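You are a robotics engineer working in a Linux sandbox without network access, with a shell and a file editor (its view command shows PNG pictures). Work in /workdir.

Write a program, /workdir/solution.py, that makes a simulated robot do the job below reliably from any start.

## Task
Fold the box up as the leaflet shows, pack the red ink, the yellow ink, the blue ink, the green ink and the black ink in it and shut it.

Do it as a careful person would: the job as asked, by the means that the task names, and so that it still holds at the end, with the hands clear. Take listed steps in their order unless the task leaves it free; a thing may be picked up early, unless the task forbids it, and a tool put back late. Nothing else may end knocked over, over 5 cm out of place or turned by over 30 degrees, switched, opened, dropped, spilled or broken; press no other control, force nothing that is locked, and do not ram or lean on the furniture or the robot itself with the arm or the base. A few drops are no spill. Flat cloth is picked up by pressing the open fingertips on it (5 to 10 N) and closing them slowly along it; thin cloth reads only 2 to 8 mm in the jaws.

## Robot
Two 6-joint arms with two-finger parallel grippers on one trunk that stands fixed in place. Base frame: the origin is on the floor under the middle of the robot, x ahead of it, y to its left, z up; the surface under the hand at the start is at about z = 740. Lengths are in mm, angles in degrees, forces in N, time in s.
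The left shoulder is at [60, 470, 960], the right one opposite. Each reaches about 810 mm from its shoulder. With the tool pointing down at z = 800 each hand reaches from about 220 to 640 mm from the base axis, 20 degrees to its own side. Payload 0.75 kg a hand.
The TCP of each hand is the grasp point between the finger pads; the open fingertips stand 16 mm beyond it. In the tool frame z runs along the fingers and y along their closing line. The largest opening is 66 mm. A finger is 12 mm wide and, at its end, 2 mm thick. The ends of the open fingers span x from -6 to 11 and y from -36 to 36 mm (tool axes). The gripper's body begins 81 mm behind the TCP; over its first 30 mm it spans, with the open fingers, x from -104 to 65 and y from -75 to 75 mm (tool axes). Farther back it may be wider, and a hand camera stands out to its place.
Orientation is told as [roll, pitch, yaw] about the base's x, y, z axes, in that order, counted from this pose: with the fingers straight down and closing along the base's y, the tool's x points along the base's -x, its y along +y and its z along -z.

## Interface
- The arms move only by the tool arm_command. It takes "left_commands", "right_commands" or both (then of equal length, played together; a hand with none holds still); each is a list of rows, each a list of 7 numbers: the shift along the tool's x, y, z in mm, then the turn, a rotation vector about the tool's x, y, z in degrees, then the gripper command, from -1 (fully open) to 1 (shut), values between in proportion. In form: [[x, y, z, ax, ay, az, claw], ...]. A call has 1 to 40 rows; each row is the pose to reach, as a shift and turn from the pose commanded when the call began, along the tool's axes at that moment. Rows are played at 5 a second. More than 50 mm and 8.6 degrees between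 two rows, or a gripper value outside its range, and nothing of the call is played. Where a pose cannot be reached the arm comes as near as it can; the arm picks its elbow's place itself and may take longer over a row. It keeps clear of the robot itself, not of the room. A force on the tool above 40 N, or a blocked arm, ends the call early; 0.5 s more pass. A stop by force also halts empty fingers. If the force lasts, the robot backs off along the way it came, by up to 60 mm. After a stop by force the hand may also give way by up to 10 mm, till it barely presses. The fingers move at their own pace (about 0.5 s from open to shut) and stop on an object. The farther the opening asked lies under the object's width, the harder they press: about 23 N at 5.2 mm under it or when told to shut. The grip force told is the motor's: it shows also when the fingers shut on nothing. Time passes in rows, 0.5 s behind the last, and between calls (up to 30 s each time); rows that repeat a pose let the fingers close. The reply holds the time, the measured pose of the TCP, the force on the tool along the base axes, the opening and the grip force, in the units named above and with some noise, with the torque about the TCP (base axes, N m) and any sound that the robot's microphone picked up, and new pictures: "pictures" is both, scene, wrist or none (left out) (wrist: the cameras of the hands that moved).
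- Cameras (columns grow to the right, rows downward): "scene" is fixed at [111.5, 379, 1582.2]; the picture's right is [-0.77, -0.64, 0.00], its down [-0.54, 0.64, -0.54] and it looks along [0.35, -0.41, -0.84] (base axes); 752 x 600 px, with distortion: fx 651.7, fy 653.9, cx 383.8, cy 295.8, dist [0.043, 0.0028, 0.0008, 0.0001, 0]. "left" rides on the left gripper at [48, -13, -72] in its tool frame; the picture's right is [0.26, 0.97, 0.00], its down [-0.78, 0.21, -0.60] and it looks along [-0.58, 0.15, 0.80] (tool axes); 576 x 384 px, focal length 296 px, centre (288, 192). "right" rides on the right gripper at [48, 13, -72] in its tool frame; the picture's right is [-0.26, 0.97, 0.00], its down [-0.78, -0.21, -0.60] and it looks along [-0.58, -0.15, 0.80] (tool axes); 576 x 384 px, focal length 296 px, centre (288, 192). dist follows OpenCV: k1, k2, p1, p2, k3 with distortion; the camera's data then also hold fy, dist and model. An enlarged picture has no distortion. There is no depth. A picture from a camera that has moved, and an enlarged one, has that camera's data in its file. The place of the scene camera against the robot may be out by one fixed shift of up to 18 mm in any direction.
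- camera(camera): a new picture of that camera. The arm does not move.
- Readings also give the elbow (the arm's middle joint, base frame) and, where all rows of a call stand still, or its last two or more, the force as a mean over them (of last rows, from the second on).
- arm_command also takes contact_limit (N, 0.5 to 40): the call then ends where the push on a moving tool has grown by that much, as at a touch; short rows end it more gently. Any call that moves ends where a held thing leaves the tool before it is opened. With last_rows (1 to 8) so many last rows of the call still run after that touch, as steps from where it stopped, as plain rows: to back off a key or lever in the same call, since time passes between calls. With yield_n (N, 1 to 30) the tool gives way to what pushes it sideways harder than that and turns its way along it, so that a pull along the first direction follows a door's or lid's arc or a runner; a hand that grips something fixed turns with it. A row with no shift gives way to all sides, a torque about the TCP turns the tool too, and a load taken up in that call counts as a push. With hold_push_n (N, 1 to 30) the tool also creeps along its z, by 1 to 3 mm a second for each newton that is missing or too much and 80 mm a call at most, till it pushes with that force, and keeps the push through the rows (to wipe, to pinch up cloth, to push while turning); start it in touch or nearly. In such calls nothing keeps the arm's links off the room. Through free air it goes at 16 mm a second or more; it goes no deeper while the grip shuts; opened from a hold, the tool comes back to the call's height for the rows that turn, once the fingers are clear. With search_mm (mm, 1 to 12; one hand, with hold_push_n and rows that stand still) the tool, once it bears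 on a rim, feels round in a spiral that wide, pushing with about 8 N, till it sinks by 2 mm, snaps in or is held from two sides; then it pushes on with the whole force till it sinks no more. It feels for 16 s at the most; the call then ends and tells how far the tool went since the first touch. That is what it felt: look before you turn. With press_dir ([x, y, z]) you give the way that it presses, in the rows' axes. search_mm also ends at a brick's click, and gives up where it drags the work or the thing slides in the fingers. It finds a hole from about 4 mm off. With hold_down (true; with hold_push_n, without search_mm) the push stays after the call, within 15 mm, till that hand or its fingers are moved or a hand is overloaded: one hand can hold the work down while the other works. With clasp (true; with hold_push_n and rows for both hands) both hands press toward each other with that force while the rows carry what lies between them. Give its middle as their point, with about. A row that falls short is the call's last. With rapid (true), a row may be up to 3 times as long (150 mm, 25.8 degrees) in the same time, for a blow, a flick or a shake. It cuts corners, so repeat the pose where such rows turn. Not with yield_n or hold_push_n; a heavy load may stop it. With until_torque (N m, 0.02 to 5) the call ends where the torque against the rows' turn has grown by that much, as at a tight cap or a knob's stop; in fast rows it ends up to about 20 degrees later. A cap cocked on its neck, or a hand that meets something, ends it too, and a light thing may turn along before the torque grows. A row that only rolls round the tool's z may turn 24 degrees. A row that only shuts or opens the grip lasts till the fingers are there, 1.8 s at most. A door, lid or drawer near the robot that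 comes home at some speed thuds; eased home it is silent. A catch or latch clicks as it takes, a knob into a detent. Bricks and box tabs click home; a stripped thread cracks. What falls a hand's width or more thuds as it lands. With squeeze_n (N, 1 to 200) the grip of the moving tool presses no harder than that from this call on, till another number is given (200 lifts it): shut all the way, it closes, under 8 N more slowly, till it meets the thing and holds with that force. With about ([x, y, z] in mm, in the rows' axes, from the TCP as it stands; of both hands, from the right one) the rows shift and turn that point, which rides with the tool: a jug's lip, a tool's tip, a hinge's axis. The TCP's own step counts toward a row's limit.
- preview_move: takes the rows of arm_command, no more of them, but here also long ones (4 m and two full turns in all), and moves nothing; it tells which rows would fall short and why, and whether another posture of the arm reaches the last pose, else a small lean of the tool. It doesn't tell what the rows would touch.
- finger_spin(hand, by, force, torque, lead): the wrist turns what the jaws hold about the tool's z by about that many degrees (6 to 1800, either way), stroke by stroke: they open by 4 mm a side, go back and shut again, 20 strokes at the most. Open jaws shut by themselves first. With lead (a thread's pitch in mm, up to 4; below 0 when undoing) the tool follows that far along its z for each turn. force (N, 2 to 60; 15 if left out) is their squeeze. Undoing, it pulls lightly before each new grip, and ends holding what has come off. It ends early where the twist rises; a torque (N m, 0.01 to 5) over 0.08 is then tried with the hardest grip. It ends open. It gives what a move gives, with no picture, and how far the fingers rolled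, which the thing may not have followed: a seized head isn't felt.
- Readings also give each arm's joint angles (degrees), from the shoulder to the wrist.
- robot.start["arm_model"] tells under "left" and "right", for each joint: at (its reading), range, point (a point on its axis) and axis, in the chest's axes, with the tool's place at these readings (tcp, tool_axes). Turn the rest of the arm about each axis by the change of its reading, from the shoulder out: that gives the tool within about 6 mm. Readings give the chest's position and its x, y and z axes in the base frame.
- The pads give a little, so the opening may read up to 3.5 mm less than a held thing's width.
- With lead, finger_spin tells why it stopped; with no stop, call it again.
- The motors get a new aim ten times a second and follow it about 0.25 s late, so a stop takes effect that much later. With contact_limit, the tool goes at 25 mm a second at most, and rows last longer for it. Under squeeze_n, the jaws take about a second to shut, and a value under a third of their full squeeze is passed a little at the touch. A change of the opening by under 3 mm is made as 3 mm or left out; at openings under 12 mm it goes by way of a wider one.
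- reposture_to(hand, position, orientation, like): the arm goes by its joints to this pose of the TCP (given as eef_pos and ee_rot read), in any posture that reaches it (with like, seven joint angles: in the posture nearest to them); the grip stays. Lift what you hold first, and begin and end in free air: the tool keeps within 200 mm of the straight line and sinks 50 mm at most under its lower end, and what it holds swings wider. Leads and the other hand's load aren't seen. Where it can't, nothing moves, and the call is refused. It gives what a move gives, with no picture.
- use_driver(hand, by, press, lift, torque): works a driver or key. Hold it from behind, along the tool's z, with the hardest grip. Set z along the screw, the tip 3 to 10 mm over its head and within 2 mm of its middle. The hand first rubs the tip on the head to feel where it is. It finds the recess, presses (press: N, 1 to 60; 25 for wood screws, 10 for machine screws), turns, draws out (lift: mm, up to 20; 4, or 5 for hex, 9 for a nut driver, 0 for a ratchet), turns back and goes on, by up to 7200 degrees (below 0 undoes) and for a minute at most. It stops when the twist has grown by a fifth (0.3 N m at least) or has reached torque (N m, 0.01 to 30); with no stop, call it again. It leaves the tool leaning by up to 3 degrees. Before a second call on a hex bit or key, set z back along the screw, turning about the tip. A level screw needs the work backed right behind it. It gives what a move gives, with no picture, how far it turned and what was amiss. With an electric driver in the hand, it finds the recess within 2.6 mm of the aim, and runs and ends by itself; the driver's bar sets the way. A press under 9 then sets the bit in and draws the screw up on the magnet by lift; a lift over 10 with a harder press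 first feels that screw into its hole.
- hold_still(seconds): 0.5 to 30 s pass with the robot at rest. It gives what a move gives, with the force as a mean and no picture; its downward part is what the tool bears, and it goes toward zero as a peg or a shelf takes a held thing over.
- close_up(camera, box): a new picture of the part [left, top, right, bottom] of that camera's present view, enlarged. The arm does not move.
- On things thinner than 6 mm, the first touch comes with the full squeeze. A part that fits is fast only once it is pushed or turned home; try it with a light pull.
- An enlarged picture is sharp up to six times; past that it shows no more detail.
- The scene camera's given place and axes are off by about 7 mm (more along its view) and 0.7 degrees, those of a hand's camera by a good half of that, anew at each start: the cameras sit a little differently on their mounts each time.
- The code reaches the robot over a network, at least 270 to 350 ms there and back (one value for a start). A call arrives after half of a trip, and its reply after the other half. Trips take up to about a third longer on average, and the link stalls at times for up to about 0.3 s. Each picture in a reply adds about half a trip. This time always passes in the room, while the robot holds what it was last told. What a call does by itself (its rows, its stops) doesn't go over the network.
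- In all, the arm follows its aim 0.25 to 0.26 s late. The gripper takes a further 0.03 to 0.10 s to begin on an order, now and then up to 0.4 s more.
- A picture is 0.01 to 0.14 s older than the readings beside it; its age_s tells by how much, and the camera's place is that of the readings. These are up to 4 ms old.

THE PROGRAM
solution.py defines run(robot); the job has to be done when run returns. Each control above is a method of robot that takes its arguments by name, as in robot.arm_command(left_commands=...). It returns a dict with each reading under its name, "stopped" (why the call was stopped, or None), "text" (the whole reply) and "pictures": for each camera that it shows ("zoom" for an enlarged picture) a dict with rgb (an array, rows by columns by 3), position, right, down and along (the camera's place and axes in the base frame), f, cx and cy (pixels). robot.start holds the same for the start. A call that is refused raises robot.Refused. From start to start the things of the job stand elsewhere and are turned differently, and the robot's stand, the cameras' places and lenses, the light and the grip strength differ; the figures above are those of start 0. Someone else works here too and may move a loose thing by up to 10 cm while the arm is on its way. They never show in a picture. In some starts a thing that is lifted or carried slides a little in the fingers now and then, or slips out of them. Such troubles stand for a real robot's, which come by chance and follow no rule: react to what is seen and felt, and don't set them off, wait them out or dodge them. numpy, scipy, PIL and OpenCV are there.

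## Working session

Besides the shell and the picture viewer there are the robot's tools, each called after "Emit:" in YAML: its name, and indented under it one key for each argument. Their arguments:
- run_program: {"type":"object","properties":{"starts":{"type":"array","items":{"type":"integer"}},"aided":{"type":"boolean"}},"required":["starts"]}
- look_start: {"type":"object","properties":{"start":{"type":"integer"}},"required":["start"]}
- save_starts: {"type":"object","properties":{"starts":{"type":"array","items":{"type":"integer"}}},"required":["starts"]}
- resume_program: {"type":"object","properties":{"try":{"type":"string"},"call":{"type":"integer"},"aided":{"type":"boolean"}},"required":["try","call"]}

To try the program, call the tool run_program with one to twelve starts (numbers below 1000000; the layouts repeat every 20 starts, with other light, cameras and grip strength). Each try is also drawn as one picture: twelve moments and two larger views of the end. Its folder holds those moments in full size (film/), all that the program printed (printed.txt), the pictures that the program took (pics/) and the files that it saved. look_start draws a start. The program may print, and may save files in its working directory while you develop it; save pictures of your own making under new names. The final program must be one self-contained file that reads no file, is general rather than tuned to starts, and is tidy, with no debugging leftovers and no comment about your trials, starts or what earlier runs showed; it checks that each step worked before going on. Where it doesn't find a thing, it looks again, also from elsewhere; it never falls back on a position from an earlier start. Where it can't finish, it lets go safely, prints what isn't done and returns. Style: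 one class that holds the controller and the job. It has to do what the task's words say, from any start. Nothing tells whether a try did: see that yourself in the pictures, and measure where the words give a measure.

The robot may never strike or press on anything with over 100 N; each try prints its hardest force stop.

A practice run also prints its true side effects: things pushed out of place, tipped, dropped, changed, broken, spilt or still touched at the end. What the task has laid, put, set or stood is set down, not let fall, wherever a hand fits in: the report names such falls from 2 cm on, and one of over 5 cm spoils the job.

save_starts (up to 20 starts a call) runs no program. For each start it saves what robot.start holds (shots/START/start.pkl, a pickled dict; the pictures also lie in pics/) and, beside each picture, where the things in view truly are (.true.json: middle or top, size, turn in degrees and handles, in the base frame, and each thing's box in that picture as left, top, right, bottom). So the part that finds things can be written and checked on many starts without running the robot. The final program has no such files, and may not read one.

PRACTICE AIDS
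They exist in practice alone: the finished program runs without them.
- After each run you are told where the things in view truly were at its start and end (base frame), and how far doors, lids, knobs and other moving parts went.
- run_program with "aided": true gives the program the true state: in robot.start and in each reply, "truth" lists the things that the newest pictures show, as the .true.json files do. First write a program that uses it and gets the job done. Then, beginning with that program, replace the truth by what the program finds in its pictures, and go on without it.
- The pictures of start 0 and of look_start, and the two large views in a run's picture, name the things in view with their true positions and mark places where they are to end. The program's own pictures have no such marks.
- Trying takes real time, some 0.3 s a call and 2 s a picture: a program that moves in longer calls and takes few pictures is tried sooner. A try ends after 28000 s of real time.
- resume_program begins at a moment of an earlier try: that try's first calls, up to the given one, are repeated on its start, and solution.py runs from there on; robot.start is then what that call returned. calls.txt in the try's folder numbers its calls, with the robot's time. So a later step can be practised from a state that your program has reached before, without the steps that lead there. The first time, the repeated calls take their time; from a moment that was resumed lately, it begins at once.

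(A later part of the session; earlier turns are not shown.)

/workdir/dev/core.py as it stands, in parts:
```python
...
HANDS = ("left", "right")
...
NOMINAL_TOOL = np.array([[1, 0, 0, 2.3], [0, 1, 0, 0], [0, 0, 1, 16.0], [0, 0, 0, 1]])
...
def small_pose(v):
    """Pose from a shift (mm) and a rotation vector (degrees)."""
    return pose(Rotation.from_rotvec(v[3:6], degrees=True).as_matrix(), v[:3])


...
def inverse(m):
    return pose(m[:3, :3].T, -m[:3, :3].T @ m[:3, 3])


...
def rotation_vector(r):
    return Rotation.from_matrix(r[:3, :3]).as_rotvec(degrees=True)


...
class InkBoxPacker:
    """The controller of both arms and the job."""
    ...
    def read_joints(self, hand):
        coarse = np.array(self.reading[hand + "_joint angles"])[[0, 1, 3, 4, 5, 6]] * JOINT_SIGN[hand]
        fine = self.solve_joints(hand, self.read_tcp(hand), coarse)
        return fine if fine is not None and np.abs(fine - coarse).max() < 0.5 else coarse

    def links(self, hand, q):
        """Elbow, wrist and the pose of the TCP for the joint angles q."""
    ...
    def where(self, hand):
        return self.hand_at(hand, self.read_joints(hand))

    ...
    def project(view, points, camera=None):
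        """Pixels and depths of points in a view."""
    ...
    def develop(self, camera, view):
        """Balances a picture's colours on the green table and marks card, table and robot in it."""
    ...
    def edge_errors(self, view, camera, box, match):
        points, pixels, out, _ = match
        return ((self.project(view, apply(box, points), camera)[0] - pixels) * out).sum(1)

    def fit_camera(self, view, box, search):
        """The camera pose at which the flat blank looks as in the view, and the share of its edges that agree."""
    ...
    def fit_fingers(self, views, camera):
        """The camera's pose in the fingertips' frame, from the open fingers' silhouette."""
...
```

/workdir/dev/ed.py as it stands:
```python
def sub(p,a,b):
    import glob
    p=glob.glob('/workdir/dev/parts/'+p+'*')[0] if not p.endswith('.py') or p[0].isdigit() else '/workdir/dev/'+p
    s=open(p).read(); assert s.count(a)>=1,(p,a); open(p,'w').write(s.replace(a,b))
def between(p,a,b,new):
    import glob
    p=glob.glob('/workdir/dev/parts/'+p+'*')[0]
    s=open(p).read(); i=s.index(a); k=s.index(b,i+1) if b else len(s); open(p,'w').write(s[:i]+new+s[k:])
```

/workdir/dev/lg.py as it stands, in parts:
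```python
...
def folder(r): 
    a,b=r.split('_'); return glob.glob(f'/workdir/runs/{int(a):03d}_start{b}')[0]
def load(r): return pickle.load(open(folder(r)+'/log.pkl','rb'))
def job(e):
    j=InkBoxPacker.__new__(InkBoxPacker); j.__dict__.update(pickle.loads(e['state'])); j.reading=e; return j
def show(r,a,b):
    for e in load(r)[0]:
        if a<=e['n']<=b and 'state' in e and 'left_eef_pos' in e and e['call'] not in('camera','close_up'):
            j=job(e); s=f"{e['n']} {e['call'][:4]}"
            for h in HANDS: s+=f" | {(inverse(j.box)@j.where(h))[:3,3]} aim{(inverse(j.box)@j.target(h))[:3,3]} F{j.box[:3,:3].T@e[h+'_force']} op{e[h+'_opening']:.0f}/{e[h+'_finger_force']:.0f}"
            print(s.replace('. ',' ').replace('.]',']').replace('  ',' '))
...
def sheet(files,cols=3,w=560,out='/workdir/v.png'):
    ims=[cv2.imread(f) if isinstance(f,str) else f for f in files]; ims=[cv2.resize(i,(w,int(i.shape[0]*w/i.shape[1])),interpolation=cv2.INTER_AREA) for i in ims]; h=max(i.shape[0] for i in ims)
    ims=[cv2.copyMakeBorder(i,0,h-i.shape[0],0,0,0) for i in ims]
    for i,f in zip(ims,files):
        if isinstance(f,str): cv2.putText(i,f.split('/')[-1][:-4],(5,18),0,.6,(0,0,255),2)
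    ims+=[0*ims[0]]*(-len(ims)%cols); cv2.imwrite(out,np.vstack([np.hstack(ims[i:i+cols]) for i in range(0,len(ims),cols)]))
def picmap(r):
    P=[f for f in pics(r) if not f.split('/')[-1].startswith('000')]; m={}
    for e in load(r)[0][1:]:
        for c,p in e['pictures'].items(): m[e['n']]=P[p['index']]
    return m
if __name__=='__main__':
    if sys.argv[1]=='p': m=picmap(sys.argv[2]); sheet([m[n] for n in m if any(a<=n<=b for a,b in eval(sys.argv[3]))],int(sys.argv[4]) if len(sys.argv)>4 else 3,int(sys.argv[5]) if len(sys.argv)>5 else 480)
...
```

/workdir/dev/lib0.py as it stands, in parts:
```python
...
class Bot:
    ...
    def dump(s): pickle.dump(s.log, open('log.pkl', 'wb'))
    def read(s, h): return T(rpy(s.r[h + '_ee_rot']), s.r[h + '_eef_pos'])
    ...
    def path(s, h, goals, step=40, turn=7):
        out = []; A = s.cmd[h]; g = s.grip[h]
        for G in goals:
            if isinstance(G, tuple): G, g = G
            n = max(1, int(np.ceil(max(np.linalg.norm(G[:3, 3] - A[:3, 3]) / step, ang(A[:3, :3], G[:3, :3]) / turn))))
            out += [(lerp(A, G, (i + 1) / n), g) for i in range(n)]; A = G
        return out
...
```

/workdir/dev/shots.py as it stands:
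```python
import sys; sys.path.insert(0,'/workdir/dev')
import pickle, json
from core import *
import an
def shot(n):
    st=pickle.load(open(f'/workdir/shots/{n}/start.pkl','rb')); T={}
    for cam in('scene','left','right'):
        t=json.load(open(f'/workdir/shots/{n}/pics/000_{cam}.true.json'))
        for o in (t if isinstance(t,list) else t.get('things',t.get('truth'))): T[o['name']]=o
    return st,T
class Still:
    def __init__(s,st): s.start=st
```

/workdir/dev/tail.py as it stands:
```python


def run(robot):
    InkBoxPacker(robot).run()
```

View /workdir/v.png

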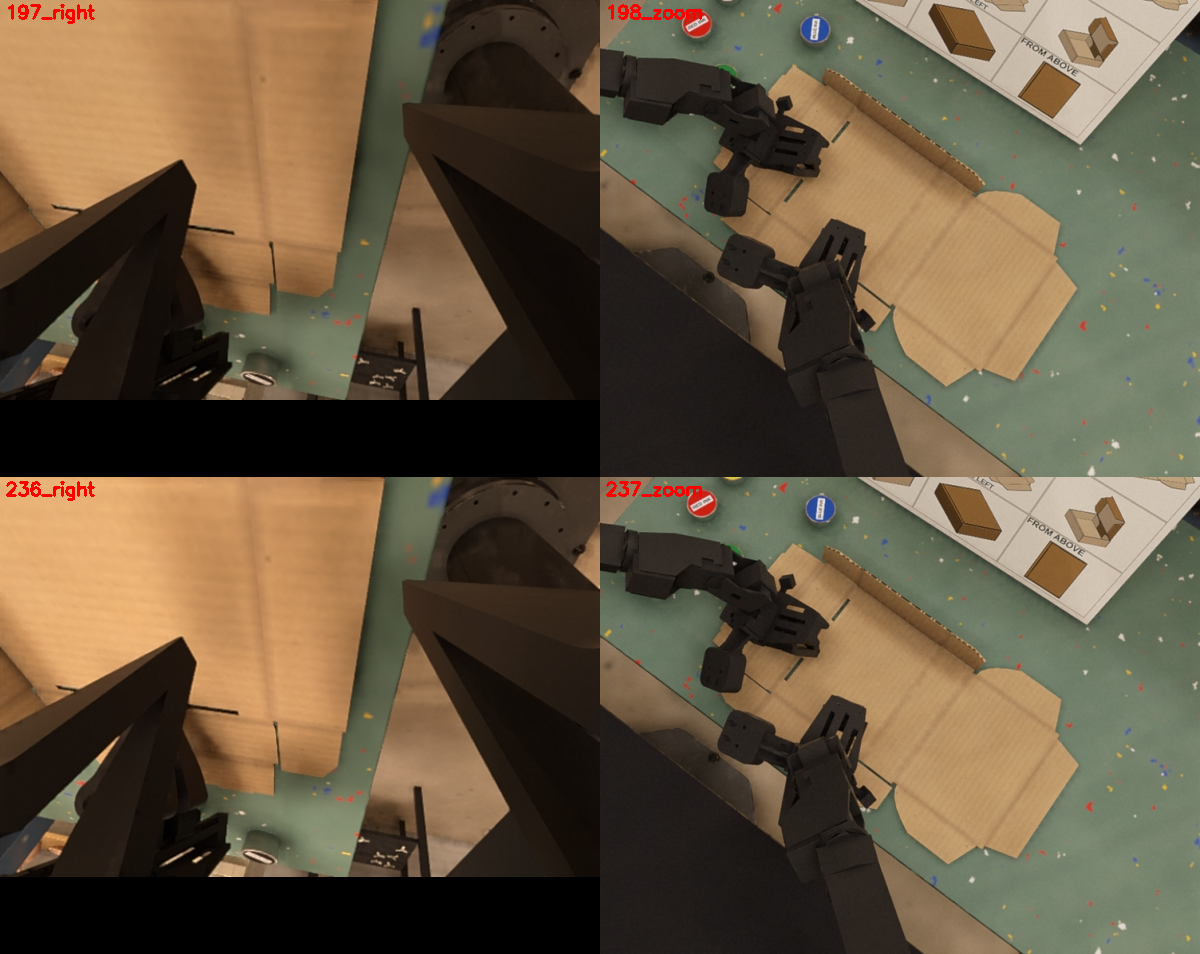

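```bash
cd /workdir; cat dev/parts/30_calib*; ./cmp 52 'side up|raise the front' ' down ' 130 | awk '{printf "%s %s  ", $1, $0; print ""}' | sed -E 's/^[0-9]+: //; s/ d\(.*//' | tr '\n' ';' | sed 's/  */ /g'; echo; for i in 1 2 3 4 6 7 8 9 10 14 15 16; do ./pr 52_$i | head -2 | cut -c1-50 | tr '\n' ' '; echo; done
```

```text
    # ---------------------------------------------------------------- calibration on the flat blank

    def match_outline(self, view, camera, box, reach):
        """Finds the blank's edges within `reach` pixels of where they are expected."""
        points, normals = edge_points([OUTLINE] + SLOTS, 5.0)
        pixels, depth = self.project(view, apply(box, points), camera)
        along = self.project(view, apply(box, points + np.cross(UP, normals)), camera)[0] - pixels
        out = along[:, ::-1] * [-1, 1] / np.maximum(np.linalg.norm(along, axis=1, keepdims=True), 1e-6)
        steps = np.arange(-reach, reach + 0.1, 0.25)
        probes = pixels[:, None] + out[:, None] * steps[:, None]
        image = np.exp(view["level"][..., 0]) if reach < 6 else 300.0 * (view["level"][..., 0] - view["level"][..., 1])
        drop = self.sample(image, probes - 0.7 * out[:, None]) - self.sample(image, probes + 0.7 * out[:, None])
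        drop[self.lookup(view["clues"], probes)[..., 2] > 0] = 0
        best = drop.argmax(1)
        seen = self.in_picture(view, pixels, depth) & (self.lookup(view["clues"], pixels[None])[0, :, 2] == 0)
        found = seen & (drop.max(1) > 8) & (best > 0) & (best < len(steps) - 1)
        return points[found], (pixels + out * steps[best][:, None])[found], out[found], seen.sum()

    def edge_errors(self, view, camera, box, match):
        points, pixels, out, _ = match
        return ((self.project(view, apply(box, points), camera)[0] - pixels) * out).sum(1)

    def fit_camera(self, view, box, search):
        """The camera pose at which the flat blank looks as in the view, and the share of its edges that agree."""
        points, normals = edge_points([OUTLINE], 8.0, 20.0)
        probes = apply(box, [points - 7 * normals, points + 7 * normals])
        cardness = gaussian_filter(view["clues"][..., 0] - view["clues"][..., 3], 3.0)

        def contrast(trial):
            pixels, depth = self.project(view, probes, trial)
            inner, outer = self.lookup(cardness, pixels)
            return (inner - outer)[self.in_picture(view, pixels, depth).all(0)].sum()

        grid = np.linspace(-search, search, 15)
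        camera = max((view["pose"] @ small_pose([0, 0, 0, a, b, c]) for a in grid for b in grid for c in grid[1::3]), key=contrast)
        for reach in (16, 12, 8, 8, 5, 3, 2):
            match = self.match_outline(view, camera, box, reach)
            fit = least_squares(lambda x: np.r_[self.edge_errors(view, camera @ small_pose(x), box, match), x / [10, 10, 10, 3, 3, 3]],
                                np.zeros(6), loss="cauchy", f_scale=max(0.5, reach / 5))
            camera = camera @ small_pose(fit.x)
        good = np.abs(fit.fun[:-6]) < 1.0
        return camera, tuple(part[good] for part in match[:3]) + (match[3],), good.sum() / max(match[3], 60)

    def fit_fingers(self, views, camera):
        """The camera's pose in the fingertips' frame, from the open fingers' silhouette."""
        image = np.max([v["rgb"] for v in views], axis=(0, 3)).astype(np.float32)
        image = cv2.resize(image, None, fx=4, fy=4, interpolation=cv2.INTER_CUBIC)
        low, high = cv2.erode(image, np.ones((25, 25))), cv2.dilate(image, np.ones((25, 25)))
        finger = ((image < np.where(high - low > 50, (low + high) / 2, 85)) & (low < 70)).astype(np.uint8)
        distance = (cv2.distanceTransform(1 - finger, cv2.DIST_L2, 0) - cv2.distanceTransform(finger, cv2.DIST_L2, 0)) / 4
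        points = []
        for side in (-1, 1):
            for back in np.linspace(1, 20, 10):
                points += [(4.78 + 0.246 * back, side * (35.68 + 0.296 * back), -back),
                           (-4.78 - 0.353 * back, side * (33 + 0.095 * back), -back)]
            points += [(x, side * 33, 0) for x in np.linspace(-3.8, 3.8, 10)]
        x = np.zeros(3)
        for scale in (10, 3, 0.5):
            x = least_squares(lambda v: self.sample(distance, 4 * self.project(views[0], points, shift(*v) @ camera)[0]),
                              x, loss="soft_l1", f_scale=scale).x
        return shift(*x) @ camera

    def solve_calibration(self, views, blank, mounts, on_tips):
        """Sets the joint offsets, the camera mounts and the blank's pose that explain all views; gives the error in pixels."""
        def unpack(x):
            arms = {h: (x[12 * i:12 * i + 6], mounts[h] @ small_pose(x[12 * i + 6:12 * i + 12])) for i, h in enumerate(HANDS)}
            return arms, blank @ small_pose([*x[24:27], 0, 0, x[27]])

        def errors(x):
            arms, box = unpack(x)
            parts = [x / spread]
            for view in views:
                offset, mount = arms[view["hand"]]
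                parts.append(0.15 * self.edge_errors(view, self.links(view["hand"], view["joints"] + offset)[2] @ mount, box, view["match"]))
            return np.concatenate(parts)

        spread = np.r_[np.tile([1, 1.5, 1.5, 3, 3, 4, 1, 1, 1, 0.5, 0.5, 0.5], 2), 25, 25, 1, 4]
        fit = least_squares(errors, np.zeros(len(spread)), method="lm")
        arms, self.box = unpack(fit.x)
        for hand, (offset, mount) in arms.items():
            self.offset[hand], self.mount[hand], self.tool[hand] = offset, mount, mount @ inverse(on_tips[hand])
        return np.sqrt(np.mean(fit.fun[len(spread):] ** 2)) / 0.15

    def find_blank(self):
        """Searches the table for the flat blank with the scene camera, and failing that with each hand's camera."""
        middle = pose(turn(2, 180), [400, -160, self.table])
        for hand in (None, "right", "left"):
            if hand:
                azimuth = -np.sign(self.shoulder[hand][1]) * 65.0
                self.travel(hand, shift(*middle[:3, 3] - 300 * heading(azimuth, 70)) @ facing(azimuth, 50), FULL_OPEN)
                self.wait(0.5)
            view = self.hand_view(hand) if hand else self.scene_view()
            self.box = self.fit_box([view], self.search_pose([view], middle, {}, 198, 57, 9), {}, {})[0]
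            if hand:
                self.park(hand)
            if self.fit_camera(view, self.box, 3)[2] > 0.6:
                return
        raise GiveUp("the flat box cannot be found")

    def view_blank(self, hand, swivel, dip, roll, distance):
        """A picture of the blank from one side, with its edges matched if they can be."""
        side = -np.sign(self.shoulder[hand][1])
        centre = apply(self.box, [0, 30 * side - 10, 0])
        outward = np.degrees(np.arctan2(*(centre - self.shoulder[hand])[1::-1]))
        tree, shape = self.obstacles(), hand_shape(FULL_OPEN)
        for back, ease in sorted(product(range(0, 160, 15), (1.0, 0.75, 0.5, 0.25)), key=lambda option: option[0] - 150 * option[1]):
            target = facing(outward + side * swivel * ease, dip + 15 * (1 - ease), side * roll * ease)
            target[:3, 3] = centre - distance * unit(target[:3, :3] @ [-0.35, 0, 1]) - back * heading(outward, 0)
            target = self.raised(hand, target, 85)
            if self.at_ease(hand, target) and clearance(tree, target, shape, 40) > 35:
                self.swing(hand, target)
                break
        self.wait(0.5)
        view = self.hand_view(hand)
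        _, view["match"], view["share"] = self.fit_camera(view, self.box, 6 if self.offset[hand].any() else 12)
        return view

    def calibrate(self):
        """Learns where the fingertips and all three cameras truly are, from pictures of the flat blank."""
        mounts = dict(self.mount)
        on_tips = {h: inverse(self.tool[h]) @ mounts[h] for h in HANDS}
        for _ in range(3):
            self.find_blank()
            blank, views = self.box, []
            before = inverse(self.fit_camera(self.scene_view(), blank, 3)[0]) @ blank
            for hand in HANDS:
                self.offset[hand], pictures = np.zeros(6), []
                for lookout in BLANK_LOOKOUTS:
                    pictures.append(self.view_blank(hand, *lookout))
                    if pictures[-1]["share"] > 0.5:
                        views.append(pictures[-1])
                        self.solve_calibration(views, blank, mounts, on_tips)
                self.park(hand)
                on_tips[hand] = self.fit_fingers(pictures, on_tips[hand])
                mounts[hand] = NOMINAL_TOOL @ on_tips[hand]
            if min(sum(view["hand"] == h for view in views) for h in HANDS) < 4:
                continue
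            error = self.solve_calibration(views, blank, mounts, on_tips)
            camera, _, share = self.fit_camera(self.scene_view(apply(self.box, np.c_[1.3 * OUTLINE, 0 * OUTLINE[:, 0]])), self.box, 3)
            moved = inverse(before) @ inverse(camera) @ self.box
            self.log("calibration", error, share, [round(v["share"], 2) for v in views], moved[:3, 3], rotation_vector(moved), self.offset, self.box[:3, 3])
            if error < 3.0 and share > 0.6 and np.linalg.norm(moved[:2, 3]) < 4.0 and abs(yaw_of(moved)) < 1.5:
                self.scene_pose, self.table = camera, self.box[2, 3]
                return
        raise GiveUp("the cameras do not agree on where the box lies")
1: 99 down [60 3 5] F [ 7 2 16] ;1: 162 down [54 1 3] F [ 3 2 16] ;1: 181 down [54 1 3] F [ 2 0 22] ;1: 545 down [109 3 1] F [8 5 8] ;10: 118 down [59 2 1] F [ 5 1 10] ;10: 142 down [55 2 1] F [ 2 -1 15] ;14: 119 down [58 0 1] F [ 8 2 12] ;14: 182 down [56 0 1] F [ 3 5 15] ;14: 517 down [111 -2 1] F [-2 -3 12] ;15: 152 down [57 1 2] F [ 1 0 11] ;15: 176 down [57 -1 2] F [ 5 4 13] ;15: 529 down [111 0 2] F [ 4 1 10] ;16: 144 down [58 1 12] F [ 5 2 20] ;16: 205 down [56 0 9] F [13 10 35] ;16: 224 down [56 -2 13] F [1 1 6] ;16: 243 down [57 -2 13] F [1 1 4] ;16: 262 down [57 -1 13] F [2 1 4] ;2: 149 down [59 0 2] F [ 4 0 11] ;2: 211 down [57 -3 2] F [ 0 -1 11] ;2: 545 down [110 1 0] F [5 2 8] ;3: 161 down [58 -1 6] F [ 7 4 17] ;3: 186 down [59 -1 5] F [12 7 34] ;3: 324 down [58 -2 5] F [ 8 4 26] ;4: 97 down [58 0 2] F [-2 -2 9] ;4: 121 down [56 -1 2] F [ 3 0 17] ;4: 687 down [111 2 1] F [7 4 8] ;4: 795 down [111 0 1] F [19 10 11] ;4: 935 down [108 -2 10] F [6 4 4] ;4: 954 down [107 -2 10] F [9 4 6] fw=21 iw=83;4: 969 down [106 -2 8] F [13 6 4] fw=19 wt=42 iw=88;6: 96 down [59 2 -1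] F [ 3 -1 8] ;6: 120 down [57 -1 1] F [ 3 2 14] ;6: 454 down [111 2 1] F [ 1 0 10] ;7: 161 down [58 -1 2] F [ 8 3 14] ;7: 185 down [57 0 2] F [ 5 3 19] ;7: 607 down [111 2 2] F [ 4 1 11] ;7: 713 down [111 2 1] F [ 6 2 11] ;8: 128 down [59 -1 2] F [-1 -2 11] ;8: 152 down [57 0 2] F [-1 -2 12] ;8: 171 down [56 0 2] F [1 1 8] ;8: 536 down [111 2 1] F [ 4 0 11] ;8: 555 down [111 0 0] F [ 4 2 11] ;9: 176 down [56 0 -1] F [ 0 -2 9] ;9: 200 down [59 0 1] F [ 5 5 11] ;9: 219 down [57 1 1] F [ 3 3 18] ;9: 238 down [58 0 1] F [1 2 5] ;9: 257 down [56 1 1] F [4 3 7] ;9: 406 down [57 1 1] F [ 5 5 15] ;9: 700 down [109 3 0] F [10 6 7] ;9: 719 down [113 4 0] F [ 9 5 11] ;
   46 calibration 0.34853621389209916 1.0 [np.floa fix [ 3.7  3.8 -0. ] yaw 1.0 
   45 calibration 0.40653492760047094 0.9973958333 fix [-2.3 -1.1 -0. ] yaw -0.3 
   46 calibration 0.7590744317062574 1.0 [np.float fix [-0.6 -4.  -1.1] yaw -0.6 
   46 calibration 0.41491818509579187 0.9921875 [n fix [-1.2 -0.9 -0.1] yaw 0.8 
   45 calibration 0.45957759516560504 0.9973958333 fix [ 3.1 -2.   0.1] yaw 1.1 
   46 calibration 0.453206399439377 0.996969696969 fix [4.2 0.2 0.1] yaw 1.0 
   46 calibration 0.3819915368273985 0.99739583333 fix [10.8 -1.3  0.1] yaw 0.0 
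   46 calibration 0.5912765824852259 0.99731903485 fix [-0.3 -0.9 -0.5] yaw -0.1 
   45 calibration 0.3866969626312782 0.98958333333 fix [-2.5 -0.3 -0.1] yaw 0.3 
   46 calibration 0.3801452610963957 1.0 [np.float fix [-2.2 -1.  -0.3] yaw -0.5 
   45 calibration 0.3755164872452132 0.99029126213 fix [ 3.4 -2.9  0.1] yaw -0.2 
   45 calibration 0.7691007013980916 0.99722991689 fix [12.3  9.6 -1.2] yaw 0.5 
```

```bash
cd /workdir; for i in 16 3 9 8 2; do ./pr 52_$i 900 | head -1 | sed 's/np.float64//g; s/array//g' | cut -c1-520; done; ls dev | tr '\n' ' '
```

```text
   45 calibration 0.7691007013980916 0.997229916897507 [(0.93), (0.98), (0.98), (0.98), (0.89), (0.97), (0.99), (0.95), (0.98), (0.99), (0.94), (0.95)] [-0.1 -0.1  0.1] [ 0.  -0.1 -0. ] {'left': ([-0.3, -0. , -0. ,  3.6, -0.1,  0.4]), 'right': ([-0.1, -1.3,  0.4,  3.3, -3.4, -1.2])} [ 391.3 -226.4  738.8]
   46 calibration 0.7590744317062574 1.0 [(1.0), (1.0), (0.99), (1.0), (0.99), (0.99), (0.96), (0.9), (0.97), (0.97), (0.98), (0.94)] [ 0.  -0.1 -0.2] [-0.1 -0.   0. ] {'left': ([-1.2, -1.3,  1.7,  2.7, -1.3,  0. ]), 'right': ([-1.7, -0.7,  0.1,  2.5,  2.5, -2. ])} [ 430.4 -188.   738.9]
   46 calibration 0.5912765824852259 0.9973190348525469 [(1.0), (1.0), (0.99), (0.95), (0.99), (0.91), (0.99), (0.99), (1.0), (1.0), (0.98), (0.99)] [-0.  -0.1  0. ] [-0. -0. -0.] {'left': ([-0.8,  1. , -1.2,  2.9,  1.7,  1.4]), 'right': ([ 2.4,  0.6, -0.5, -7.3,  0.7, -2.6])} [ 435.7 -200.9  739.5]
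   46 calibration 0.3819915368273985 0.9973958333333334 [(1.0), (0.99), (0.99), (1.0), (0.88), (0.99), (0.99), (0.97), (0.99), (0.99), (0.98), (0.97)] [ 0.  -0.   0.1] [-0.  -0.1  0. ] {'left': ([-0. ,  0.1, -0.3,  0.1, -2.5, -0.1]), 'right': ([ 0.9, -0.2,  0.2, -2.5, -3.3,  5.9])} [ 399.8 -166.3  740.1]
   45 calibration 0.40653492760047094 0.9973958333333334 [(1.0), (0.98), (1.0), (0.98), (0.95), (0.98), (1.0), (1.0), (0.99), (0.99), (1.0), (1.0)] [-0.  -0.1  0.1] [ 0. -0. -0.] {'left': ([ 0.8,  0.1, -0.2, -1.5,  1.7, -1.5]), 'right': ([-0.3, -0.3,  0.2,  0.7,  0.7,  0.3])} [ 389.7 -172.1  740. ]
an.py build.py con.py core.py dall data11.py dry.py e1.py e2.py ed.py geom.py harness.py harness_v1.py lg.py lib0.py model.py o1.py o2.py o3.py o4.py opt.py parts parts_v1 parts_v2 sag.py sag2.py sag3.py sag4.py sag5.py shots.py t_ink.py t_ink2.py t_reach.py t_track.py tail.py top.py x1.py x2.py x3.py x4.py x5.py x6.py x7.py x8.py x9.py xl.py xlid.py xs.py 
```

```bash
cd /workdir/dev; cat > t_cal.py <<'E'
from lg import *
from PIL import Image
np.set_printoptions(precision=2)
def calviews(r):
    import os
    f='/tmp/cal_%s.pkl'%r
    if os.path.exists(f): return pickle.load(open(f,'rb'))
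    L=load(r)[0]; m=picmap(r); views=[]; n0=int(open(folder(r)+'/printed.txt').read().split('calibration')[0].split()[-1])
    J=job([e for e in L if e['n']==n0+1][0]); 
    for e in L[1:]:
        if e['n']>n0: break
        for h in HANDS:
            if h in e['pictures'] and e['call']=='camera':
                J.reading=e if 'left_eef_pos' in e else last; q=J.read_joints(h)
                v=J.develop(h,dict(e['pictures'][h],rgb=np.array(Image.open(m[e['n']]).convert('RGB')),hand=h,joints=q,opening=66.,pose=J.links(h,q+J.offset[h])[2]@J.mount[h]))
                v['cam'],v['match'],v['share']=J.fit_camera(v,J.box,3); views.append(v)
        if 'left_eef_pos' in e: last=e
    j0=job(L[1]) if 'state' in L[1] else None
    for v in views: v.pop('level'); v.pop('clues')
    out=(J.__dict__,j0.__dict__,views,L[0]); pickle.dump(out,open(f,'wb')); return out
def mk(d):
    j=InkBoxPacker.__new__(InkBoxPacker); j.__dict__.update(d); return j
if __name__=='__main__':
  for r in sys.argv[1:]:
    d,d0,views,_=calviews(r); J=mk(d); j0=mk(d0)
    print(r,[ (k,views[i][k]) for i in (0,-1) for k in ('f','cx','cy')], 'dist' in views[0])
    for h in HANDS: D=inverse(j0.mount[h])@J.mount[h]; print(h,'mount change',D[:3,3],rotation_vector(D),'tool',J.tool[h][:3,3],rotation_vector(J.tool[h]))
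    for v in views:
        D=inverse(v['pose'])@v['cam']; e=J.edge_errors(v,v['pose'],J.box,v['match']); e2=J.edge_errors(v,v['cam'],J.box,v['match'])
        print(v['hand'],v['joints'].round(),len(e),'rms %.2f own %.2f'%(e.std(),e2.std()),v['cam'][:3,3]-v['pose'][:3,3],rotation_vector(D))
E
python t_cal.py 52_16 52_3 52_2
```

```text
52_16 [('f', 296.1), ('cx', 288.0), ('cy', 192.0), ('f', 296.1), ('cx', 288.0), ('cy', 192.0)] False
left mount change [ 0.22  0.63 -5.34] [0.3  0.2  0.14] tool [ 3.41  0.2  16.31] [-0.16  0.35 -0.01]
right mount change [ 0.21 -2.84 14.55] [0.26 0.49 0.25] tool [ 4.12  1.65 14.13] [-0.59  0.12 -0.09]
left [-66.  34.  66.  -0.  60.   0.] 296 rms 0.37 own 0.23 [ 1.75  1.48 -0.01] [-0.03 -0.3  -0.12]
left [-54.  42.  71. -37.  47.   3.] 211 rms 0.47 own 0.24 [ 1.87  1.26 -1.02] [ 0.16 -0.39  0.02]
left [-74.  48.  55.  22.  60.  11.] 255 rms 0.44 own 0.22 [0.85 1.2  0.06] [-0.18 -0.09 -0.32]
left [-69.  40.  82.   8.  18. -91.] 176 rms 0.50 own 0.25 [1.31 0.7  0.37] [ 0.34  0.04 -0.15]
left [-57.  53.  43. -11.  72. 128.] 135 rms 0.71 own 0.28 [ 1.66  2.28 -1.42] [-0.25  0.31  0.3 ]
left [-70.  47.  66.  13.  37. -39.] 212 rms 0.36 own 0.23 [1.16 0.73 0.24] [ 0.17 -0.13 -0.21]
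right [ 33. -26. 143.   0.  43.  -0.] 169 rms 0.85 own 0.28 [1.88 3.75 4.22] [ 0.71 -0.61  0.2 ]
right [  4. -10. 150.  54.  41. -51.] 188 rms 1.21 own 0.32 [2.59 0.55 4.69] [ 0.76 -0.83  0.63]
right [ 58.  -9. 143. -47.  44.  28.] 183 rms 0.54 own 0.29 [-1.32  4.24  2.36] [ 0.64 -0.29 -0.06]
right [ 58.  -9. 143. -47.  44.  28.] 184 rms 0.56 own 0.28 [-1.41  4.16  2.25] [ 0.66 -0.29 -0.12]
right [  23.    7.  119.    8.   44. -138.] 161 rms 1.26 own 0.35 [ 5.92 -2.21 -1.2 ] [-1.14  0.24  0.72]
right [  23.    7.  119.    8.   44. -138.] 160 rms 1.26 own 0.34 [ 5.99 -2.05 -1.06] [-1.11  0.25  0.6 ]
52_3 [('f', 296.1), ('cx', 288.0), ('cy', 192.0), ('f', 296.1), ('cx', 288.0), ('cy', 192.0)] False
left mount change [ 0.94 -0.8  -1.05] [ 0.38  0.37 -0.11] tool [ 4.9   1.37 14.26] [-0.13  0.42 -0.31]
right mount change [-1.54 -4.21  6.63] [0.23 0.29 0.12] tool [ 2.98  0.87 15.51] [-0.35  0.14 -0.07]
left [-59.  33.  69.  -0.  58.   0.] 247 rms 0.73 own 0.19 [1.09 0.02 1.7 ] [ 0.1  -0.2   0.08]
left [-48.  39.  76. -37.  45.   6.] 240 rms 0.67 own 0.21 [2.71 1.25 0.93] [ 0.4  -0.27  0.03]
left [-68.  45.  61.  24.  58.  10.] 283 rms 0.51 own 0.21 [-0.02  0.46  1.6 ] [ 0.16 -0.14 -0.11]
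left [-64.  38.  86.  12.  17. -93.] 178 rms 1.06 own 0.26 [-1.05 -1.9  -0.83] [-0.62  0.22  0.27]
left [-52.  53.  43. -10.  73. 128.] 154 rms 1.40 own 0.19 [ 7.6  -1.71  1.79] [-0.78 -0.7  -0.52]
left [-71.  46.  72.  40.  37. -86.] 177 rms 0.73 own 0.26 [-2.37 -1.24 -2.07] [-0.64  0.19  0.16]
right [ 35. -13. 131.   0.  41.  -0.] 231 rms 0.47 own 0.34 [ 0.87 -0.26  1.13] [0.2  0.08 0.07]
right [ 14.  -0. 139.  56.  33. -44.] 171 rms 0.76 own 0.31 [ 1.46 -1.23  2.08] [ 0.5  -0.17  0.31]
right [ 56.   1. 133. -46.  37.  23.] 180 rms 0.33 own 0.28 [ 0.5  -0.34  1.33] [0.18 0.14 0.03]
right [ 56.   1. 132. -46.  37.  23.] 179 rms 0.34 own 0.28 [ 0.2  -0.25  0.95] [ 0.11  0.1  -0.  ]
right [  27.   17.  106.    8.   42. -135.] 176 rms 1.36 own 0.31 [ 6.14 -2.33 -1.67] [-1.07  0.31  0.08]
right [ 61.   9. 138. -85.  27. 145.] 192 rms 0.63 own 0.43 [-0.07  2.52 -0.49] [-0.29 -0.27 -0.23]
52_2 [('f', 296.1), ('cx', 288.0), ('cy', 192.0), ('f', 296.1), ('cx', 288.0), ('cy', 192.0)] False
left mount change [ 0.12 -6.21 -0.69] [ 0.05  0.15 -0.03] tool [ 3.23  0.4  15.93] [-0.09  0.07 -0.11]
right mount change [-1.69 -0.6   0.9 ] [0.04 0.1  0.12] tool [ 2.64  0.13 15.88] [-0.16  0.    0.04]
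left [-60.  30.  74.   0.  56.   0.] 276 rms 0.37 own 0.26 [0.75 0.5  0.16] [-0.   -0.13 -0.01]
left [-49.  35.  82. -36.  42.  11.] 188 rms 0.30 own 0.20 [-0.16  0.01 -0.17] [-0.05 -0.04 -0.03]
left [-71.  38.  72.  30.  51.   7.] 231 rms 0.36 own 0.26 [ 0.51  0.85 -0.38] [-0.15 -0.12  0.14]
left [-66.  32.  94.  11.  15. -61.] 213 rms 0.47 own 0.34 [ 0.11  0.71 -0.49] [ 0.09 -0.18  0.03]
left [-55.  54.  40.  -6.  72. 129.] 157 rms 0.36 own 0.23 [0.27 0.29 0.26] [-0.02 -0.02  0.03]
left [-71.  39.  82.  35.  29. -66.] 176 rms 0.40 own 0.31 [ 0.31  0.71 -0.72] [-0.02 -0.23  0.05]
right [ 41. -23. 140.  -0.  43.   0.] 215 rms 0.46 own 0.31 [ 1.65 -2.37  1.72] [0.26 0.27 0.28]
right [ 15.  -4. 145.  58.  34. -49.] 168 rms 0.29 own 0.24 [ 0.47 -0.08  0.03] [0.08 0.05 0.08]
right [ 62.  -4. 137. -43.  39.  23.] 225 rms 0.43 own 0.32 [ 0.3  -1.72  0.24] [-0.15  0.23  0.11]
right [ 62.  -4. 137. -43.  39.  23.] 223 rms 0.38 own 0.29 [ 0.65 -1.54  0.49] [-0.07  0.2   0.16]
right [  31.   13.  112.   11.   42. -139.] 157 rms 0.43 own 0.27 [ 2.89  0.81 -0.75] [-0.45  0.3   0.01]
right [  31.   13.  112.   11.   42. -139.] 156 rms 0.41 own 0.28 [ 2.75  0.95 -0.77] [-0.36  0.3   0.03]
```

```bash
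cd /workdir/dev; cat > t_cal2.py <<'E'
from t_cal import *
def solve(J,views,mounts,sp,extra=0):
    blank=J.box
    def unpack(x):
        arms = {h: (x[12 * i:12 * i + 6], mounts[h] @ small_pose(x[12 * i + 6:12 * i + 12])) for i, h in enumerate(HANDS)}
        return arms, blank @ small_pose([*x[24:27], 0, 0, x[27]])
    def errors(x):
        arms, box = unpack(x); parts = [x / spread]
        for view in views:
            offset, mount = arms[view["hand"]]; v=dict(view,f=view['f']*(1+.01*x[28+HANDS.index(view['hand'])]))
            parts.append(0.15 * J.edge_errors(v, J.links(view["hand"], view["joints"] + offset)[2] @ mount, box, view["match"]))
        return np.concatenate(parts)
    spread = np.r_[np.tile([1, 1.5, 1.5, 3, 3, 4, sp, sp, sp, 0.5*sp**.5, 0.5*sp**.5, 0.5*sp**.5], 2), 25, 25, 1, 4, extra+1e-3,extra+1e-3]
    fit = least_squares(errors, np.zeros(len(spread)), method="lm")
    return np.sqrt(np.mean(fit.fun[len(spread):] ** 2)) / 0.15, fit.x
if __name__=='__main__':
  for r in sys.argv[1:]:
    d,d0,views,_=calviews(r); J=mk(d); j0=mk(d0)
    tips={h:inverse(J.tool[h])@J.mount[h] for h in HANDS}; mounts={h:NOMINAL_TOOL@tips[h] for h in HANDS}
    print(r,[ (inverse(j0.mount[h])@mounts[h])[:3,3] for h in HANDS])
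    for sp,ex in ((1,0),(8,0),(1,3),(8,3)):
        e,x=solve(J,views,mounts,sp,ex); print(' ',sp,ex,'%.2f'%e,x[6:12],x[18:24],x[24:])
E
python t_cal2.py 52_16 52_3 52_9 52_2 52_8 52_1
```

```text
52_16 [array([ 0.15,  1.09, -5.06]), array([-0.15, -2.59, 17.29])]
  1 0 0.75 [ 0.12 -0.56 -0.23  0.29  0.2   0.12] [ 0.32 -0.39 -2.66  0.26  0.49  0.26] [ 0.09  0.02 -0.93 -0.   -0.   -0.  ]
  8 0 0.42 [-0.11 -0.6   0.03  0.33  0.22  0.2 ] [  1.51   2.1  -10.7   -0.19   0.46   0.19] [ 5.74  1.45  0.01 -0.21 -0.   -0.  ]
  1 3 0.61 [ 0.04 -0.24  0.09  0.27  0.2   0.15] [ 0.42  0.01 -1.1  -0.03  0.54  0.28] [ 2.31  0.21 -0.48 -0.07 -0.54 -2.47]
  8 3 0.41 [-0.09 -0.37  0.65  0.35  0.23  0.2 ] [ 1.48  1.92 -9.66 -0.2   0.46  0.19] [ 5.54  1.4  -0.04 -0.23 -0.42 -0.4 ]
52_3 [array([-0.45, -0.75,  1.53]), array([-1.72, -4.16,  7.49])]
  1 0 0.77 [ 1.45 -0.15 -2.56  0.36  0.36 -0.13] [ 0.1  -0.49 -1.14  0.19  0.33  0.17] [ 0.52 -0.13 -0.8  -0.07 -0.   -0.  ]
  8 0 0.38 [  2.23   1.88 -11.14  -0.11   0.03  -0.11] [ 0.06 -0.07 -5.13 -0.13  0.46  0.1 ] [ 4.86 -3.36 -0.02  0.03 -0.   -0.  ]
  1 3 0.68 [ 1.44  0.54 -1.7   0.17  0.36 -0.12] [ 0.08 -0.44 -0.62  0.04  0.36  0.2 ] [ 1.61 -1.18 -0.66 -0.16 -1.78 -1.05]
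  8 3 0.37 [  2.28   2.07 -10.33  -0.1    0.04  -0.11] [-0.04 -0.2  -4.14 -0.14  0.47  0.11] [ 4.61 -3.29 -0.05 -0.   -0.42 -0.45]
52_9 [array([-4.89, -0.62, -3.57]), array([-5.61, -5.85, -2.99])]
  1 0 0.59 [-0.26 -0.23 -0.05  0.06  0.31  0.33] [-0.12 -0.91 -0.17 -0.13 -0.19 -0.18] [-0.04  0.1  -0.44  0.03  0.    0.  ]
  8 0 0.56 [-0.49 -0.57  0.03  0.03  0.3   0.43] [-0.34 -1.97 -0.15 -0.3  -0.05 -0.39] [ 0.14 -0.11 -0.68  0.03  0.    0.  ]
  1 3 0.58 [-0.26 -0.3  -0.14  0.08  0.31  0.33] [-0.11 -0.94 -0.32 -0.09 -0.2  -0.2 ] [-0.36  0.18 -0.49  0.06  0.18  0.28]
  8 3 0.55 [-0.55 -0.73 -0.69  0.01  0.3   0.43] [-0.19 -1.86 -1.41 -0.29 -0.06 -0.42] [ 0.41 -0.12 -0.65  0.06  0.36  0.56]
52_2 [array([-0.26, -5.7 , -0.18]), array([-1.52, -0.45,  1.2 ])]
  1 0 0.40 [ 0.37 -0.53 -0.56  0.04  0.15 -0.03] [-0.17 -0.16 -0.29  0.04  0.1   0.12] [ 0.11 -0.08 -0.02  0.02 -0.   -0.  ]
  8 0 0.37 [ 0.45 -0.81 -1.65 -0.12  0.15 -0.13] [-0.96 -0.58 -1.11 -0.09  0.16  0.19] [ 0.92 -1.01  0.03  0.11 -0.   -0.  ]
  1 3 0.39 [ 0.38 -0.38 -0.32 -0.02  0.14 -0.04] [-0.13 -0.04  0.01 -0.03  0.08  0.1 ] [ 0.55 -0.22  0.1  -0.02 -0.46 -0.52]
  8 3 0.37 [ 0.46 -0.78 -1.46 -0.12  0.15 -0.13] [-0.83 -0.33 -0.29 -0.05  0.14  0.18] [ 0.86 -1.    0.03  0.1  -0.11 -0.36]
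52_8 [array([-4.3 ,  0.99,  4.18]), array([2.22, 3.17, 5.58])]
  1 0 0.39 [ 0.15 -0.47 -0.03  0.01 -0.   -0.05] [-0.13  0.55  0.16 -0.16 -0.19 -0.01] [-0.18 -0.03  0.09  0.   -0.    0.  ]
  8 0 0.37 [ 0.14 -1.08  0.45 -0.05 -0.   -0.02] [-0.03  1.58  0.6   0.03 -0.5   0.45] [-0.94 -0.    0.05  0.09 -0.   -0.  ]
  1 3 0.38 [ 0.14 -0.38  0.05 -0.02 -0.01 -0.05] [-0.13  0.5   0.12 -0.14 -0.2  -0.01] [-0.23 -0.42  0.06  0.01 -0.24  0.11]
  8 3 0.37 [ 0.14 -1.05  0.55 -0.05 -0.   -0.02] [ 0.03  1.54  0.97  0.02 -0.51  0.44] [-1.01  0.    0.04  0.09 -0.05 -0.16]
52_1 [array([ 1.87,  0.61, -3.77]), array([ 4.62, -3.24,  1.98])]
  1 0 0.35 [ 0.23 -0.61 -0.33  0.22  0.1   0.04] [ 0.07 -0.01 -0.46  0.43  0.11  0.04] [-0.03 -0.1  -0.02  0.01 -0.   -0.  ]
  8 0 0.34 [ 0.44 -1.04 -0.57  0.13 -0.    0.14] [-0.04  0.99 -2.25  0.42  0.2  -0.04] [ 1.25  0.29  0.09 -0.08 -0.   -0.  ]
  1 3 0.35 [ 0.23 -0.48 -0.16  0.18  0.1   0.03] [ 0.14  0.17 -0.2   0.33  0.13  0.03] [ 0.6   0.1   0.07 -0.05 -0.32 -0.66]
  8 3 0.33 [ 0.44 -0.99 -0.38  0.13 -0.    0.14] [-0.05  1.14 -1.57  0.41  0.2  -0.04] [ 1.06  0.21  0.11 -0.08 -0.12 -0.39]
```

```bash
cd /workdir/dev; cat > t_cal3.py <<'E'
from t_cal2 import *
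ims=[]
for r,h in (('52_16','right'),('52_3','left'),('52_3','right'),('52_2','right')):
    d,d0,views,_=calviews(r); J=mk(d); j0=mk(d0); V=[v for v in views if v['hand']==h]
    image = np.max([v["rgb"] for v in V], axis=(0, 3)).astype(np.float32)
    image = cv2.resize(image, None, fx=4, fy=4, interpolation=cv2.INTER_CUBIC)
    low, high = cv2.erode(image, np.ones((25, 25))), cv2.dilate(image, np.ones((25, 25)))
    finger = ((image < np.where(high - low > 50, (low + high) / 2, 85)) & (low < 70)).astype(np.uint8)
    im=np.dstack([np.clip(image,0,255).astype(np.uint8)]*3); im[...,0]=np.where(finger>0,120,im[...,0])
    points = []
    for side in (-1, 1):
        for back in np.linspace(1, 20, 10):
            points += [(4.78 + 0.246 * back, side * (35.68 + 0.296 * back), -back),(-4.78 - 0.353 * back, side * (33 + 0.095 * back), -back)]
        points += [(x, side * 33, 0) for x in np.linspace(-3.8, 3.8, 10)]
    for c,cam in (((0,0,255),inverse(J.tool[h])@J.mount[h]),((0,200,0),inverse(NOMINAL_TOOL)@j0.mount[h])):
        for p in 4*J.project(V[0],points,cam)[0]: cv2.circle(im,tuple(p.astype(int)),4,c,-1)
    ims.append(im[300:1200,300:2000])
sheet(ims,2,750)
E
python t_cal3.py
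```

```text
(no output)
```

View /workdir/v.png

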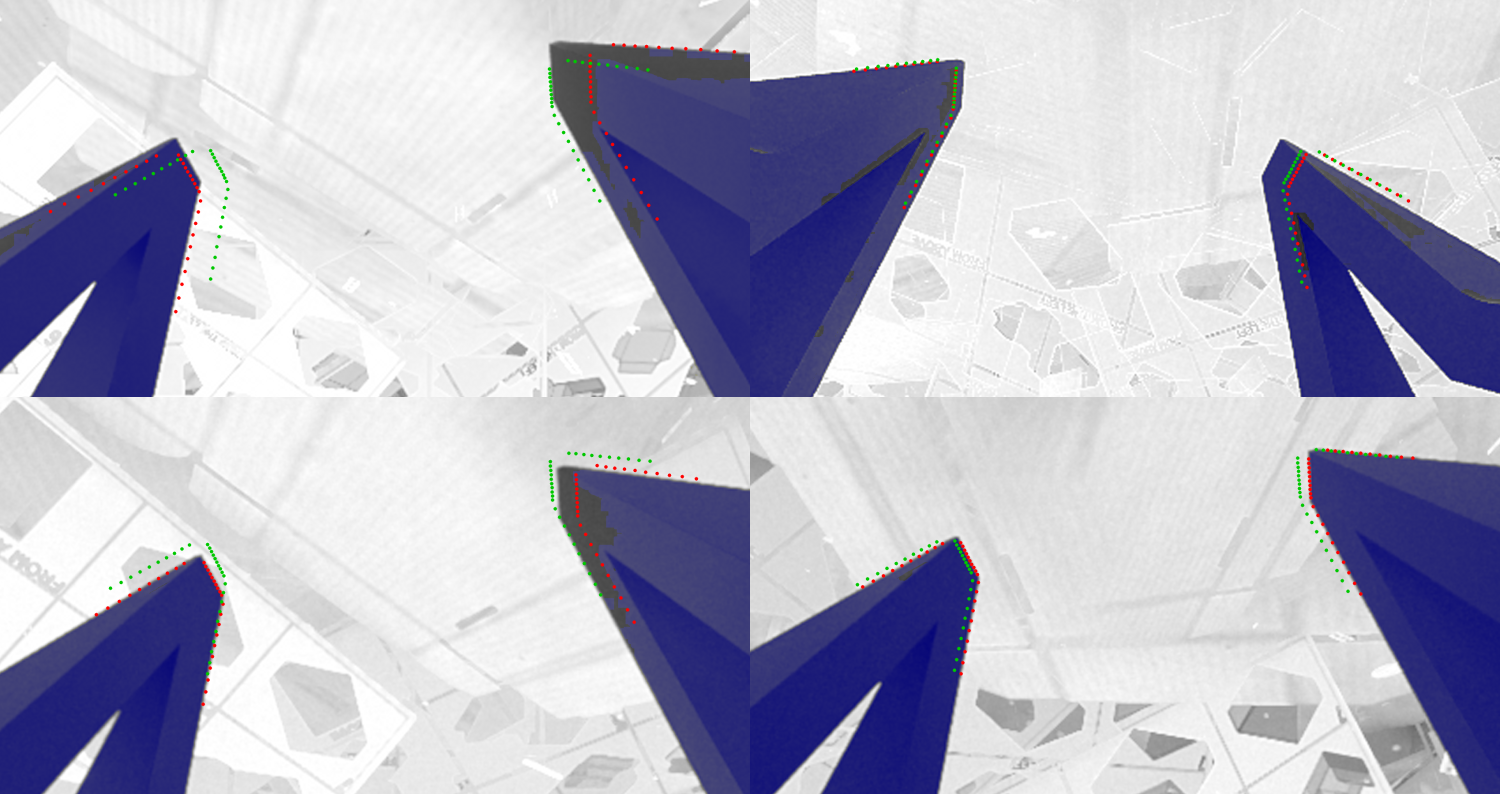

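```bash
cd /workdir/dev; python - <<'E'
from ed import *
sub('30','''        low, high = cv2.erode(image, np.ones((25, 25))), cv2.dilate(image, np.ones((25, 25)))
        finger = ((image < np.where(high - low > 50, (low + high) / 2, 85)) & (low < 70)).astype(np.uint8)
''','''        finger = (image < 0.6 * np.median(image)).astype(np.uint8)
''')
E
python build.py; cat > t_cal4.py <<'E'
from t_cal2 import *
from multiprocessing import Pool
def one(r):
    try: d,d0,views,_=calviews(r)
    except Exception as x: return r+' '+repr(x)[:60]
    J=mk(d); j0=mk(d0); tips={}; s=r
    for h in HANDS:
        V=[v for v in views if v['hand']==h]; tips[h]=J.fit_fingers(V,inverse(NOMINAL_TOOL)@j0.mount[h]); old=inverse(J.tool[h])@J.mount[h]
        image = np.max([v["rgb"] for v in V], axis=(0, 3)); b=np.median(image); f=image[image<.6*b]
        s+=f" | {tips[h][:3,3]-old[:3,3]} bg{b:.0f} f{np.percentile(f,97):.0f}"
    mounts={h:NOMINAL_TOOL@tips[h] for h in HANDS}
    e,x=solve(J,views,mounts,1); e2,x2=solve(J,views,mounts,8)
    return s+f" e {e:.2f} {e2:.2f} {x2[6:9].round(1)}{x2[18:21].round(1)}"
if __name__=='__main__':
    np.set_printoptions(precision=1)
    R=[f"{int(p.split('/')[-1][:3])}_{p.split('start')[-1]}" for p in sorted(glob.glob('/workdir/runs/047*')+glob.glob('/workdir/runs/052*'))]
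    with Pool(2) as p:
        for s in p.map(one,R): print(s)
E
nproc; time python t_cal4.py
```

```text
2
47_0 | [-0.   0.   0.1] bg245 f64 | [ 0. -0.  0.] bg227 f62 e 0.47 0.44 [ 0.3 -0.8 -0.9][-1.3 -0.5 -2.6]
47_11 | [-0.  -0.   0.1] bg193 f49 | [-0.1 -0.   0.1] bg230 f76 e 0.38 0.33 [-0.8 -1.2 -1.7][-1.5  0.6 -1.3]
47_13 | [0. 0. 0.] bg186 f54 | [-0.  -0.   0.1] bg188 f57 e 0.35 0.34 [ 0.3 -0.3  0.5][-0.6  0.1 -0.5]
47_17 | [0.  0.  0.2] bg183 f55 | [-0.1 -0.   0.2] bg186 f58 e 0.46 0.44 [ 0.1 -1.4  0.7][-1.  -0.2 -0.3]
47_19 | [-0.   0.   0.1] bg223 f66 | [ 0.  -0.   0.1] bg198 f66 e 0.43 0.40 [ 0.4 -0.3 -2.8][-1.  -1.  -1.2]
47_5 | [-0.   0.   0.4] bg227 f70 | [-0.  -0.   0.1] bg222 f74 e 0.35 0.34 [ 0.9 -0.4 -0.1][-0.  -0.1 -0.4]
52_1 | [-0.   0.   0.2] bg186 f53 | [ 0.6  0.8 -1.6] bg188 f59 e 0.35 0.34 [ 0.4 -0.9 -0.8][-0.6  0.7 -0.7]
52_10 | [-0.   0.   0.1] bg203 f57 | [-0.  -0.   0.1] bg200 f60 e 0.39 0.36 [ 0.1 -1.1 -0.9][-1.3  0.5 -1.4]
52_14 | [-0.  -0.   0.1] bg210 f61 | [ 0.  -0.   0.3] bg221 f71 e 0.38 0.36 [-0.1 -1.  -1.1][-0.7 -0.3 -1.3]
52_15 | [0.  0.  0.1] bg207 f65 | [-0.  -0.   0.2] bg177 f59 e 0.38 0.37 [ 0.1 -0.6  0.4][-0.8  1.2 -0.8]
52_16 | [-0.   0.   0.2] bg211 f65 | [ 1.9  3.5 -8.4] bg227 f79 e 0.47 0.41 [-0.1 -0.5 -0.2][-1.2 -0.5 -2.8]
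52_2 | [-0.   0.   0.2] bg240 f62 | [ 0.  -0.   0.1] bg215 f68 e 0.40 0.37 [ 0.4 -0.7 -1.8][-0.9 -0.5 -1.2]
52_3 | [  4.5   1.  -11. ] bg229 f76 | [ 1.5  1.8 -4. ] bg222 f78 e 0.41 0.38 [ 0.2 -1.2 -0.5][-1.2 -0.8 -1.1]
52_4 | [-0.  -0.   0.1] bg249 f79 | [-0.  -0.   0.1] bg232 f75 e 0.42 0.42 [-0.1 -1.  -0.3][-0.5 -0.1 -0.7]
52_6 | [-0.   0.   0.1] bg180 f54 | [-0.  -0.   0.2] bg197 f60 e 0.46 0.44 [ 0.4 -0.5 -0.6][-1.1 -1.5  1.2]
52_7 | [-0.1  0.   0.1] bg219 f74 | [ 0. -0.  0.] bg224 f71 e 0.45 0.39 [ 0.6 -1.6 -0.3][-0.5  1.9 -2.6]
52_8 | [0.  0.  0.1] bg223 f63 | [-0.9  0.  -0.1] bg211 f73 e 0.38 0.37 [ 0.1 -1.1  0.4][-0.3  0.8  0.2]
52_9 | [0. 0. 0.] bg222 f68 | [-0.  -0.   0.1] bg205 f60 e 0.59 0.56 [-0.5 -0.5  0. ][-0.3 -1.9 -0.3]
real	0m22.227s
user	0m38.943s
sys	0m1.002s
```

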